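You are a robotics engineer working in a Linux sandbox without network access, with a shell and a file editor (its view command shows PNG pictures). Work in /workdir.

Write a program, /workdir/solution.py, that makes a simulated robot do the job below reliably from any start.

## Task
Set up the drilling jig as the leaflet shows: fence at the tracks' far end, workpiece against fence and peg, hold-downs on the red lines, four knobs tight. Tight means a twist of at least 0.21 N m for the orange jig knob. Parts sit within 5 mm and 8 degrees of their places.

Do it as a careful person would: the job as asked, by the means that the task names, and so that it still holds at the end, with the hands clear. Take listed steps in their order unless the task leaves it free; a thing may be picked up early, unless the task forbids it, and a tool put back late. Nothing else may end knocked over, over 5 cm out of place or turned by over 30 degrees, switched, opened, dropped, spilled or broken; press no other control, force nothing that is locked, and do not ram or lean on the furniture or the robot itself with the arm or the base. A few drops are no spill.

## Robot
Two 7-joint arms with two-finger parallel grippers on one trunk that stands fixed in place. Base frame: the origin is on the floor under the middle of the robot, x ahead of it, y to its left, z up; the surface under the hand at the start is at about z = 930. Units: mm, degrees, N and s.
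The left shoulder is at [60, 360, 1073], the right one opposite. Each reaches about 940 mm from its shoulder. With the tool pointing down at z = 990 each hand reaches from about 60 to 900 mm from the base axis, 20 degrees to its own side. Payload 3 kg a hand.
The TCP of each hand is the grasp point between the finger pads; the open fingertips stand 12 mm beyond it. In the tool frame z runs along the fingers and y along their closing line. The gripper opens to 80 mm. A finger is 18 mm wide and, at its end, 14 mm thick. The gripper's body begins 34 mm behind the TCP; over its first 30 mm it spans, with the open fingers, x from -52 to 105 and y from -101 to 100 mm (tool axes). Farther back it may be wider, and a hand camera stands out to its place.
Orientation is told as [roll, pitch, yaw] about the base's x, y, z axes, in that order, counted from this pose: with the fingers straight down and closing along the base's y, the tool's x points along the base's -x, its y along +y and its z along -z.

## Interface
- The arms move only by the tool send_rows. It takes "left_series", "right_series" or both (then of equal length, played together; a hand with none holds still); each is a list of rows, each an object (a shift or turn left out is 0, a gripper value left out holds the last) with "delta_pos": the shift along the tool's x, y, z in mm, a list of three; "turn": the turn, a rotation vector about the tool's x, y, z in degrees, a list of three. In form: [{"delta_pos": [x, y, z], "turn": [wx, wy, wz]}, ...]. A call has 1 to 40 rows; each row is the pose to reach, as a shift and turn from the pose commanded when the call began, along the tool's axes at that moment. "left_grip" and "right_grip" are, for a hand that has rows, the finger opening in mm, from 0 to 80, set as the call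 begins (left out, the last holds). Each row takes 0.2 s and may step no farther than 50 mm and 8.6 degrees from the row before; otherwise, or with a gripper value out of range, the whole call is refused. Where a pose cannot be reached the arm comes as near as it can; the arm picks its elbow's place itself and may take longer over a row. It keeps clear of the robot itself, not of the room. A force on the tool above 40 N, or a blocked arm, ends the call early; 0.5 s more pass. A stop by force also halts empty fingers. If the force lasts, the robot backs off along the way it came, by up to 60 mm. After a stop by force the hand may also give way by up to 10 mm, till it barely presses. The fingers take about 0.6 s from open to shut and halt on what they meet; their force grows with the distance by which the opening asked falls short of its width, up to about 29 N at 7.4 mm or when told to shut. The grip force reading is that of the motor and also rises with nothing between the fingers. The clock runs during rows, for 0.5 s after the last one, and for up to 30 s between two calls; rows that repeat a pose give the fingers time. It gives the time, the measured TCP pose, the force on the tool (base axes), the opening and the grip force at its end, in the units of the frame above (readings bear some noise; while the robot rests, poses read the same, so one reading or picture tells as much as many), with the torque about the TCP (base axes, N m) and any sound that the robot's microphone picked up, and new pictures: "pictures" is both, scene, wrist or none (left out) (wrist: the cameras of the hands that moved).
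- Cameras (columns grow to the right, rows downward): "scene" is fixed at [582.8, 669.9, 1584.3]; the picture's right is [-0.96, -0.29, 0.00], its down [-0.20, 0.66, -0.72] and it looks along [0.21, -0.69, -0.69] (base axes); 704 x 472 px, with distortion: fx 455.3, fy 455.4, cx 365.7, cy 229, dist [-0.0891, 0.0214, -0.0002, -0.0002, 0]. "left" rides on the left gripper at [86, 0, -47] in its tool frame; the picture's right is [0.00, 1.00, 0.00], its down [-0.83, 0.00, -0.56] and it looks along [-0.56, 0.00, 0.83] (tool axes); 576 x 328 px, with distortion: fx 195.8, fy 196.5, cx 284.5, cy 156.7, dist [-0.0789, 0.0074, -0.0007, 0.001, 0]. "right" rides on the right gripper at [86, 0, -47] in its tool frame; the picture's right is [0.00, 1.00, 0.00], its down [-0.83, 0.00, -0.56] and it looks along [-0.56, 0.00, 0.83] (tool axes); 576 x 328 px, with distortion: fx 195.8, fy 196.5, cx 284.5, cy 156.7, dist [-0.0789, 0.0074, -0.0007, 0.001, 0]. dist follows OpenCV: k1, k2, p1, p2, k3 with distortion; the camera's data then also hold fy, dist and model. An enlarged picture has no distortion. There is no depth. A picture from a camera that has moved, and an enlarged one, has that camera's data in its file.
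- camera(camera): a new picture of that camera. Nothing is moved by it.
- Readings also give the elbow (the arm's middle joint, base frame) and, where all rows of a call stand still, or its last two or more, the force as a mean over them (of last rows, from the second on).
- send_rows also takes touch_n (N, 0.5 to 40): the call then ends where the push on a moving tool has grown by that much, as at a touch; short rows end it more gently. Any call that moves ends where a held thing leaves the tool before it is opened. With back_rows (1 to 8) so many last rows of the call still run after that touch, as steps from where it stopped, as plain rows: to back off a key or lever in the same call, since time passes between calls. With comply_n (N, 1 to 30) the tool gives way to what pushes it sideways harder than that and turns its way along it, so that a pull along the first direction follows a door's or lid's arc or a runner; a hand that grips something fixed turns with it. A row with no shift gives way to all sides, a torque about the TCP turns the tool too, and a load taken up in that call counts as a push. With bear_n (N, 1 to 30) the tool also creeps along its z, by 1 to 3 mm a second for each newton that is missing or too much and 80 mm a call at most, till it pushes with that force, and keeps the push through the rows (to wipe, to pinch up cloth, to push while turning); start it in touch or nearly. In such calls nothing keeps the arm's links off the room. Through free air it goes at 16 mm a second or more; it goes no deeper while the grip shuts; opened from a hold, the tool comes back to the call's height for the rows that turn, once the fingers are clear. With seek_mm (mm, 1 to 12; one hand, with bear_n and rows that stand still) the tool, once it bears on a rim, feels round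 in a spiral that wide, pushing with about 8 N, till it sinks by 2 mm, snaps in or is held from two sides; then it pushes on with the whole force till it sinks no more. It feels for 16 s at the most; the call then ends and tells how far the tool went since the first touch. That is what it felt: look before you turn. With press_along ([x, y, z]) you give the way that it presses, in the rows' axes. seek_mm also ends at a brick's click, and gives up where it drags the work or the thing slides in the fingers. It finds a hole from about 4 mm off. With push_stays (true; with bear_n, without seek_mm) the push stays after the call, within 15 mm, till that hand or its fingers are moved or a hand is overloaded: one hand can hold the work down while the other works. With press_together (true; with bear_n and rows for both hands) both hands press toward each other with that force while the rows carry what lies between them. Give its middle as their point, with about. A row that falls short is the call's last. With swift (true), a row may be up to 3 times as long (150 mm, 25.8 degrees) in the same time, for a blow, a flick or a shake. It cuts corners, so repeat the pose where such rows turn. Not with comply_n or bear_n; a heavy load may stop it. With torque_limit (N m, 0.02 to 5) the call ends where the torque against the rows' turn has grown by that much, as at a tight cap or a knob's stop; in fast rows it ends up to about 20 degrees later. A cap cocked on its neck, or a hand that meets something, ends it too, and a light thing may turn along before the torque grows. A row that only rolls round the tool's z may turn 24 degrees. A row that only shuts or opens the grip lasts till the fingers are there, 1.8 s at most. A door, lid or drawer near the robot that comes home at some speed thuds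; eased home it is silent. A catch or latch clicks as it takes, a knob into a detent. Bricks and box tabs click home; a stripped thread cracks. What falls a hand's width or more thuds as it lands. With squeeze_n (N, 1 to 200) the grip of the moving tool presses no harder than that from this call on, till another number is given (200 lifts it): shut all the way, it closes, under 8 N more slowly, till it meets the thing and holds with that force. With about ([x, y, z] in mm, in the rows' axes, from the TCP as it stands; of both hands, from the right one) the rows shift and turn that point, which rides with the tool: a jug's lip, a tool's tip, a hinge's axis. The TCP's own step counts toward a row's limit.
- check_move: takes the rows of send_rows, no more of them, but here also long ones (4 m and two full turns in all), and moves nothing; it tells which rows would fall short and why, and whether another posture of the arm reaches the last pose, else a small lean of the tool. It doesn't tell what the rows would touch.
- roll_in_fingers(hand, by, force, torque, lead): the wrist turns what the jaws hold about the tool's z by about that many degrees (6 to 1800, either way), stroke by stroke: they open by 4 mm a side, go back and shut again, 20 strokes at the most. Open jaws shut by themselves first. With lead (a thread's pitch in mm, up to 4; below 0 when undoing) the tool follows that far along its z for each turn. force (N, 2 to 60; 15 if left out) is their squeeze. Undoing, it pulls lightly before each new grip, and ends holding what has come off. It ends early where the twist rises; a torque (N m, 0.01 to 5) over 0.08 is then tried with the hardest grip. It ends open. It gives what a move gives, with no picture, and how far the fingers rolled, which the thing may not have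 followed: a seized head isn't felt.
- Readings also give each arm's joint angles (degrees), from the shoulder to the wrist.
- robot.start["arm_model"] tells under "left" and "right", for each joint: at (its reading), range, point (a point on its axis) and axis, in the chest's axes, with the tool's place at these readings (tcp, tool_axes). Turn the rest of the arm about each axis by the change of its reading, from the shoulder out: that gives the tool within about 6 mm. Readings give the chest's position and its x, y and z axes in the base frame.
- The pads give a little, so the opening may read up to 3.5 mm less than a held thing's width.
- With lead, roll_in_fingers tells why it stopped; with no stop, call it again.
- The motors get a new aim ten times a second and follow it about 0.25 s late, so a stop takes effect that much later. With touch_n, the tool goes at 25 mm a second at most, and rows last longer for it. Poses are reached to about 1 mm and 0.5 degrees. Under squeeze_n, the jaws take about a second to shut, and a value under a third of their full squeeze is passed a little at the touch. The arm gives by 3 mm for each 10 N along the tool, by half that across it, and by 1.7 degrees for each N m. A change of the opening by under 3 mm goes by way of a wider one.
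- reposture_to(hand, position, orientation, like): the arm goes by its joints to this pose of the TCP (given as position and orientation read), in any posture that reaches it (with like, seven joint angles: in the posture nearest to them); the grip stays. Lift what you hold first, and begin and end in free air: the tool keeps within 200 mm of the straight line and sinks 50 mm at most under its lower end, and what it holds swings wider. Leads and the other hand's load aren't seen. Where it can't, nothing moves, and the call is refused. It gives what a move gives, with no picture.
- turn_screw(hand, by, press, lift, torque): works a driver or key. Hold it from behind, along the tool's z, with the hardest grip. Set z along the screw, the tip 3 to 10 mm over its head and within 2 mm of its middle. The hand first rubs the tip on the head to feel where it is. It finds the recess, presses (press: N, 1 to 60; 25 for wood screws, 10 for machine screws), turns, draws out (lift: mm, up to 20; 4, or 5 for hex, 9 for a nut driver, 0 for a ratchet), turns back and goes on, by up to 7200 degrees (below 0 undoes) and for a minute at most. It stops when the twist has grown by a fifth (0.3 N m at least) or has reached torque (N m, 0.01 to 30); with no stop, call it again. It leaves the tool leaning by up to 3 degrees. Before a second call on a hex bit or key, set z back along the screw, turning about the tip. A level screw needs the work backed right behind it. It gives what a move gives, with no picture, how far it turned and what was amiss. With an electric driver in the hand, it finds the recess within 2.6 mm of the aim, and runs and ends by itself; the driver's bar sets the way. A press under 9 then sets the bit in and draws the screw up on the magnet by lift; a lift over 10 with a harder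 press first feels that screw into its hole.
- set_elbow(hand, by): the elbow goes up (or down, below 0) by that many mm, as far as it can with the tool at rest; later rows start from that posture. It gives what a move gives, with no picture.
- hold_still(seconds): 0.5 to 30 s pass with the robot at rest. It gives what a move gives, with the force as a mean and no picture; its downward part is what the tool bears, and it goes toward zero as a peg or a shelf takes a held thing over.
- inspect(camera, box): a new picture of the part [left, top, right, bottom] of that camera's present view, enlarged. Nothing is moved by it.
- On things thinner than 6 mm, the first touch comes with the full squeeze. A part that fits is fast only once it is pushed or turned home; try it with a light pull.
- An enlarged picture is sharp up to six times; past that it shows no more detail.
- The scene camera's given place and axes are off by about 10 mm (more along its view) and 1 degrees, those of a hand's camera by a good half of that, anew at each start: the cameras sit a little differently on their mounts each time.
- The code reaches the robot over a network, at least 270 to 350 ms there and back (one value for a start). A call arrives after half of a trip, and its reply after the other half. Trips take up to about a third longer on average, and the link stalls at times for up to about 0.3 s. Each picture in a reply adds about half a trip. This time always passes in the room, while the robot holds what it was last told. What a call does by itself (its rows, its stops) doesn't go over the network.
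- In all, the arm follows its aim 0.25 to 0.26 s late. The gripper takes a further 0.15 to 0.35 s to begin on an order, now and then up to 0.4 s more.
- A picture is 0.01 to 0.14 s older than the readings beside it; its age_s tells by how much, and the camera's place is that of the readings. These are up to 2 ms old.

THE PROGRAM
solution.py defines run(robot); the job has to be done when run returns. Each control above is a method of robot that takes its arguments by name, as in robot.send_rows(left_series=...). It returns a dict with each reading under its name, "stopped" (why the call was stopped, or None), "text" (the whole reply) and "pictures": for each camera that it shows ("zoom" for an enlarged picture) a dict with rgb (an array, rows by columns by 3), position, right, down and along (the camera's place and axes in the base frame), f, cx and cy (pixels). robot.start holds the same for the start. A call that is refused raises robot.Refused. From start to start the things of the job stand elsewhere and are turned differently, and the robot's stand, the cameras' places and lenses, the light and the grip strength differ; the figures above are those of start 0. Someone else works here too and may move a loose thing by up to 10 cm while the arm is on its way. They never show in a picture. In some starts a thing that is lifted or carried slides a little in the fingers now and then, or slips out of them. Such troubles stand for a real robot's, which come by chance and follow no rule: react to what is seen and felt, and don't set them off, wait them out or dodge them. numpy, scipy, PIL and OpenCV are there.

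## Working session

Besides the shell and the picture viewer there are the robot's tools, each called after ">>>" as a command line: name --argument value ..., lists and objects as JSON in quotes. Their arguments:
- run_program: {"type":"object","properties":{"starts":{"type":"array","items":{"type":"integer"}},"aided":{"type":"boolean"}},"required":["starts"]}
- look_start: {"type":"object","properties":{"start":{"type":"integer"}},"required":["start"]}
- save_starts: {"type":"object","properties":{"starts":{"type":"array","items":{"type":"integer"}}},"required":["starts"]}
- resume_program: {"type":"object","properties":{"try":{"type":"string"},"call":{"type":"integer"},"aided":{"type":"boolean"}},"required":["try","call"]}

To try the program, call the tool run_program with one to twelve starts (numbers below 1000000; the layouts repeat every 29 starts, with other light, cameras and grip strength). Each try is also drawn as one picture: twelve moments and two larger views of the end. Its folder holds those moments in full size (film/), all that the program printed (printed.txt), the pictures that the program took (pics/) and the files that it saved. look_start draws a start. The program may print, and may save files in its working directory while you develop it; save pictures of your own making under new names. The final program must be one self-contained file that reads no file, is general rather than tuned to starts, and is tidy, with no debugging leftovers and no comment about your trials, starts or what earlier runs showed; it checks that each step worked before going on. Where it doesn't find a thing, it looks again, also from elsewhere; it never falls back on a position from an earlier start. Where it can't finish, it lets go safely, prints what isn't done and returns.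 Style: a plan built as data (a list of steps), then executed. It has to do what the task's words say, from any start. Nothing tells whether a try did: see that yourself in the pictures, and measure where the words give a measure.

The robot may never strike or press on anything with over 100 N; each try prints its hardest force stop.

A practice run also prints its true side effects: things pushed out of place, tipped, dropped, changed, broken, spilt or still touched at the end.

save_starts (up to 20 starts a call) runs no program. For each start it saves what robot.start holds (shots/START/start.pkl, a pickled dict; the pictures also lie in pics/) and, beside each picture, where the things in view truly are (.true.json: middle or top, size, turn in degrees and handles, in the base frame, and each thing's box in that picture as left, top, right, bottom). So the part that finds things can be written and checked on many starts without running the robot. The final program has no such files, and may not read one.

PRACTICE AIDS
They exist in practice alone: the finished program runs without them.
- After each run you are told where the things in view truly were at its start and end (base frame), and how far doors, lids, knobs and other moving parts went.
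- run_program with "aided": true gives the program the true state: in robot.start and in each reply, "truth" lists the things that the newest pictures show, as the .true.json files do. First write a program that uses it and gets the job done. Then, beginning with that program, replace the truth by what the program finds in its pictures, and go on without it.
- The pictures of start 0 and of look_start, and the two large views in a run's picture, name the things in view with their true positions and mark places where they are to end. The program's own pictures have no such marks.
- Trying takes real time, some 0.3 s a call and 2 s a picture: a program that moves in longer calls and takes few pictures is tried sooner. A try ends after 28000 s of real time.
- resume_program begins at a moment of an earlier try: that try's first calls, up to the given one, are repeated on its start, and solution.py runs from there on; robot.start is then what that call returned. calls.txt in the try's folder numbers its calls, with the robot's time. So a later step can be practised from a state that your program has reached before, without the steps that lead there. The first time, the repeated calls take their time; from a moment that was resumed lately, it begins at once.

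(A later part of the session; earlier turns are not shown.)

```bash
cd /workdir; cat src/d_room.py src/e_hand.py
```

```text
# ---------------------------------------------------------------- room for the hand

def skin(block, step):
    """Points on the faces of a box."""
    low, high = block.min(0), block.max(0)
    points = grid(*(np.linspace(a, b, int(np.ceil((b - a) / step)) + 1) for a, b in zip(low, high)))
    return points[((points == low) | (points == high)).any(1)]


FINGERS = np.concatenate([skin(block, 8) for block in gripper_shape(0).blocks[1:]])
FINGER_SIDES = np.repeat([1, -1], len(FINGERS) // 2)
BODY = np.concatenate([skin(np.array(box, float), step) for box, step in (
    ([(-28, -101, -94), (28, 101, -34)], 15), ([(-52, -17, -82), (-30, 17, -46)], 17),
    ([(30, -16, -71), (97, 16, -39)], 17), ([(97, -16, -75), (111, 16, -56)], 17),
    ([(-45, -45, -207), (45, 45, -100)], 30))])


def finger_points(tools, gaps):
    return apply(tools, FINGERS) + (np.multiply.outer(gaps, FINGER_SIDES) / 2)[..., None] * tools[..., None, :3, 1]


def board_shape():
    """The parts board with its two holders, in the table's frame."""
    shape = Shape().block(rectangle(-150, 210, -375, 375), BENCH, BOARD)
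    shape.block(rectangle(70, 110, 275, 315), BOARD, BOARD + 16)
    return shape.block(rectangle(50, 170, -214, -200), BOARD, BOARD + 20)


def bounds(table):
    """Where the hand must not go: the leaflet behind the board and the bench's ends."""
    ends = Shape().block(rectangle(-300, 400, 625, 900), BENCH, 250).block(rectangle(-300, 400, -900, -625), BENCH, 250)
    leaflet = Shape().block(rectangle(0, 200, -380, 400), 0, 330)
    return [(ends, table), (leaflet, table @ shift(238, 0, BENCH) @ turn(20 * Y))]


def on_bench(point):
    return point[0] < 232 and abs(point[1]) < 615


class Ground:
    """The height of everything on the bench, in cells of 1 mm of the base frame."""
    CORNER, SIZE = np.array([300, -760]), np.array([880, 1520])

    def __init__(self, base, pieces):
        self.heights = {0: np.broadcast_to(base, self.SIZE).astype(np.float32, order='C')}
        for shape, pose in pieces:
            for block, planes in zip(shape.blocks, shape.planes):
                self.add(self.cells(apply(pose, block)), planes[:, :3] @ pose[:3, :3].T, planes[:, 3], place_of(pose))

    def cells(self, points):
        return np.clip(np.rint(points[..., :2] - self.CORNER).astype(int), 0, self.SIZE - 1)

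    def add(self, cells, normals, limits, origin):
        (x0, y0), (x1, y1) = cells.min(0), cells.max(0) + 1
        x, y = np.ogrid[x0:x1, y0:y1]
        top, bottom = np.inf, -np.inf
        for nx, ny, nz, limit in np.unique(np.c_[normals, limits + normals @ origin], axis=0):
            z = (limit - nx * (x + self.CORNER[0]) - ny * (y + self.CORNER[1])) / (nz if abs(nz) > 1e-6 else 1e-6)
            top, bottom = (np.minimum(top, z), bottom) if nz >= -1e-6 else (top, np.maximum(bottom, z))
        patch = self.heights[0][x0:x1, y0:y1]
        np.maximum(patch, top, out=patch, where=top >= bottom)

    def grown(self, reach):
        """The highest ground within reach mm of each cell; for a negative reach the lowest."""
        if reach not in self.heights:
            kernel = cv2.getStructuringElement(cv2.MORPH_RECT if reach % 2 == 0 else cv2.MORPH_CROSS, (3, 3))
            spread = cv2.dilate if reach > 0 else cv2.erode
            self.heights[reach] = spread(self.grown(reach - np.sign(reach)), kernel)
        return self.heights[reach]

    def above(self, points, reach=0):
        """How high points are over the ground within reach mm of them."""
        cells = self.cells(points)
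        return points[..., 2] - self.grown(reach)[cells[..., 0], cells[..., 1]]

    def levels(self, centre, radius):
        """The heights of the larger flat surfaces round a place."""
        near = centre + grid(span(radius, 3), span(radius, 3), [0])
        heights, counts = np.unique((near[:, 2] - self.above(near)).round(1), return_counts=True)
        return heights[counts >= min(.08 * len(near), counts.max())][:3]

    def gap(self, shape, pose):
        """How far a shape floats over the ground or, below 0, is sunk into it."""
        points = apply(pose, shape.edges[:, 0])
        return max(self.above(points, 3).min(), 0) + min(self.above(points, -3).min(), 0)

    def hit(self, eye, ray, height):
        """Where a ray from the eye first comes within that height of the ground."""
        points = eye + np.outer(np.arange(30, 700, 2), unit(ray))
        low = self.above(points, -2) < height
        return points[low.argmax()] if low.any() else None

    def crowding(self, tools, gaps):
        """What open-fingered tool poses cost for lack of room; infinite where the hand would touch."""
        costs = np.full(len(tools), np.inf)
        rough = np.flatnonzero(self.above(apply(tools, np.r_[FINGERS[::12], BODY[::12]])).min(-1) > 0)
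        for rows in np.array_split(rough, len(rough) // 400 + 1):
            fingers, body = finger_points(tools[rows], gaps[rows]), apply(tools[rows], BODY)
            fits, roomy = ((self.above(fingers, side).min(-1) > low) & (self.above(body, side + 3).min(-1) > low + 3)
                           for side, low in ((2, 1), (7, 2.2)))
            costs[rows] = np.where(roomy, 0, np.where(fits, 4, np.inf))
        return costs


# ---------------------------------------------------------------- moving

DOWN = np.diag([-1., 1, -1, 1])     # the tool with its fingers straight down, closing along the base's y
WIDE_OPEN = 80
FULL_REACH = 711                    # from the shoulder to the wrist, short of a straight elbow
CEILING = 1135                      # the hand stays under what hangs over the bench


def tool_pose(settings):
    """The tool's pose from its place, its twist about the vertical and its lean toward x and y."""
    x, y, z, twist, lean_x, lean_y = settings
    return shift(x, y, z) @ turn((lean_y, -lean_x, 0)) @ turn(twist * Z) @ DOWN


def between(a, b, mm, degrees):
    """Even steps from pose a to pose b, without a."""
    step = difference(a, b)
    count = int(max(distance(a, b) / (mm, degrees))) + 1
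    return [moved(a, step * (k + 1) / count) for k in range(count)]


class Hand:
    """One arm with its gripper and camera. aim is the pose last commanded, at the one last read."""

    def __init__(self, robot, name, side):
        self.robot, self.name, self.side = robot, name, side
        self.shoulder = np.array([60, 360 * side, 1073])
        self.rest = tool_pose((400, 420 * side, 1120, 0, 0, 0))
        self.lens = {key: robot.start['pictures'][name][key] for key in ('f', 'cx', 'cy', 'dist')}
        self.mount, self.cast = MOUNT, np.float32([.1, .12])
        self.load = self.held = None        # the thing in the fingers, and its pose in the tool's frame
        self.source = None                  # the tool's pose when it took that thing
        self.read(robot.start)
        self.aim = self.at

    def read(self, reply):
        position, angles, self.gap, self.force, self.moment, self.elbow = (
            np.array(reply[f'{self.name}_{key}'], float)[()]
            for key in ('position', 'orientation', 'finger_gap', 'force', 'moment', 'elbow'))
        self.at = shift(position) @ turn(Rotation.from_euler('xyz', angles, degrees=True).as_rotvec(degrees=True)) @ DOWN

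    def posture(self, tools):
        """For tool poses: the wrist's place from the shoulder, the arm's bearing and the hand's spin on the arm."""
        axis = tools[..., :3, 2]
        arm = place_of(tools) - 207 * axis - self.shoulder
        wrist = arm - 88 * unit(arm - dot(arm, axis)[..., None] * axis)
        twist = np.degrees(np.arctan2(-tools[..., 1, 0] - tools[..., 0, 1], tools[..., 1, 1] - tools[..., 0, 0]))
        bearing = heading(arm) - 45 * self.side
        return wrist, bearing, wrap(twist - bearing)

    def settings(self, tool):
        """The reverse of tool_pose, with the twist that the wrist can take."""
        _, bearing, spin = self.posture(tool)
        return np.r_[place_of(tool), bearing + spin, unit(tool[:2, 2]) * lean_of(tool)]

    def strain(self, tools):
        """What tool poses cost the arm; infinite where it can't take them."""
        wrist, _, spin = self.posture(tools)
        reach, lean = np.linalg.norm(wrist, axis=-1), lean_of(tools)
        sideways = np.degrees(abs(dot(np.cross(Z, unit(wrist)), tools[..., :3, 2])))
        spare = 152 - .4 * sideways - abs(spin)
        costs = (lean / 20) ** 2 + (sideways / 30) ** 2 + np.maximum(reach - 700, 0) / 5 + (spin / 130) ** 4
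        return np.where((tools[..., 2, 2] < -.4) & (reach <= FULL_REACH) & (spare >= 0), costs, np.inf)

    def costs(self, ground, tools, gaps):
        """Strain and crowding together."""
        costs = self.strain(tools)
        able = np.isfinite(costs)
        able[able] = ground.above(self.posture(tools[able])[0] + self.shoulder, 14) > 68
        costs[~able] = np.inf
        costs[able] += ground.crowding(tools[able], np.broadcast_to(gaps, able.shape)[able])
        return costs

    def within_reach(self, tool):
        """The pose drawn toward the shoulder as far as needed."""
        for _ in range(4):
            wrist = self.posture(tool)[0]
            tool = shift(-unit(wrist * (1, 1, 0)) * max(np.linalg.norm(wrist) - FULL_REACH - 1, 0)) @ tool
        return tool

    def sweep(self, a, b, mm, degrees):
        """Reachable poses from settings a to settings b, without a."""
        count = int(max(np.linalg.norm((b - a).reshape(2, 3), axis=1) / (mm, degrees))) + 1
        return [self.within_reach(tool_pose(settings)) for settings in np.linspace(a, b, count + 1)[1:]]

    def rows(self, poses):
        steps = [difference(self.aim, pose).tolist() for pose in poses]
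        return {f'{self.name}_series': [dict(delta_pos=step[:3], turn=step[3:]) for step in steps]}

    def can_take(self, poses):
        """Ask the robot whether the arm gets through these poses."""
        stops = [self.settings(pose) for pose in (self.aim, *poses)]
        way = [pose for a, b in zip(stops, stops[1:]) for pose in self.sweep(a, b, 300, 50)]
        try:
            return 'fall short' not in self.robot.check_move(**self.rows(way[:40]))['text']
        except self.robot.Refused:
            return True

    def follow(self, poses, gap=None, **options):
        """Send the poses as rows; True if a touch or a torque ended the move."""
        if gap is not None:
            options[f'{self.name}_grip'] = float(min(gap, WIDE_OPEN))
        for first in range(0, len(poses), 40):
            reply = self.robot.send_rows(**self.rows(poses[first:first + 40]), **options)
            self.read(reply)
            self.aim = poses[first:first + 40][-1]
            off = distance(self.aim, self.at)
            if reply['stopped'] or (off > (5, 2)).any():
                self.aim = self.at
            if self.load and self.gap < 3:
                raise Trouble(f'the {self.load.kind} slipped out of the fingers')
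            if reply['stopped'] and 'as much as was asked' in reply['stopped']:
                return True
            if reply['stopped'] or (off > (15, 6)).any():
                raise Trouble(f'the {self.name} hand did not get there: {reply["stopped"]}')
        return False

    def slide(self, goal, mm=20, **options):
        """Go straight, at mm a row."""
        return self.follow(between(self.aim, goal, mm, 8), **options)

    def settle(self, goal, tolerance=.7):
        """Take up what the joints' friction leaves of a move."""
        points = apply(self.held, self.load.shape.corners) if self.load else grid((-15, 15), (-15, 15), [0])
        for _ in range(3):
            if np.linalg.norm(apply(self.at, points) - apply(goal, points), axis=1).max() < tolerance:
                break
            self.follow(between(self.aim, moved(self.aim, .7 * difference(self.at, goal)), 2, 1))
        self.aim = self.at

    def raise_elbow(self):
        """The elbow drifts sideways with each move, which costs the wrist its range."""
        aside = unit(np.cross(Z, self.posture(self.at)[0]))
        if abs((self.elbow - self.shoulder) @ aside) > 70:
            self.read(self.robot.set_elbow(hand=self.name, by=200))
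            self.aim = self.at

    def straighten(self):
        """At the resting place, take the arm's plainest posture."""
        self.read(self.robot.reposture_to(hand=self.name, position=place_of(self.rest).tolist(), orientation=[0, 0, 0],
                                          like=[5 * self.side, -39, 0, 147, 0, 72, 5 * self.side]))
        self.aim = self.at

    def set_fingers(self, gap):
        self.follow([self.aim], gap)

    def headroom(self, ground, tools, gap):
        """How high the hand and its load are over the ground near them."""
        points = [finger_points(tools, np.full(len(tools), gap)), apply(tools, BODY)]
        if self.load:
            points.append(apply(tools @ self.held, self.load.shape.edges[::2, 0]))
        return ground.above(np.concatenate(points, 1), 12).min(1)

    def travel(self, ground, goal, gap=None):
        """Go up, across as low as is safe, and down."""
        start, end = self.settings(self.aim), self.settings(goal)
        way = np.array([self.aim, *self.sweep(start, end, 35, 7.5)])
        for _ in range(2):
            need = way[:, 2, 3] + 12 - self.headroom(ground, way, max(self.gap, gap or 0))
            need = maximum_filter1d(need, 3)
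            need = np.minimum(np.maximum.accumulate(need), np.maximum.accumulate(need[::-1])[::-1])
            lifts = np.maximum(np.minimum(need, CEILING) - way[:, 2, 3], 0)
            way = np.array([self.within_reach(shift(lift * Z) @ tool) for lift, tool in zip(lifts, way)])
        across = [pose for a, b in zip(way, way[1:]) for pose in between(a, b, 48, 8.4)]
        up, down = self.sweep(start, self.settings(way[0]), 18, 8), self.sweep(self.settings(way[-1]), end, 18, 8)
        if gap is not None and len(up) > 1:
            self.follow(up)
            up = []
        self.follow(up + across + down, gap)
        self.raise_elbow()

    def look(self, point=None, size=None):
        """The camera's whole picture, or size mm of it round a point."""
        whole = np.array([576, 328])
        box = np.r_[0, 0, whole]
        if point is not None:
            seen = apply(inverse(self.at @ self.mount), point[None])[0]
            flat = seen[:2] / max(seen[2], 20)
            square = min(flat @ flat, 3)
            bent = flat * (1 + self.lens['dist'][0] * square + self.lens['dist'][1] * square ** 2)
            half = np.clip(size * self.lens['f'] / max(seen[2], 20) * np.hypot(1, flat[1]) / whole[1], .17, 1) * whole / 2
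            centre = np.clip(self.lens['f'] * bent + (self.lens['cx'], self.lens['cy']), half, whole - half)
            box = np.r_[centre - half, centre + half]
        return View(self.robot.inspect(camera=self.name, box=box.round().astype(int).tolist())['pictures']['zoom'], self)
```

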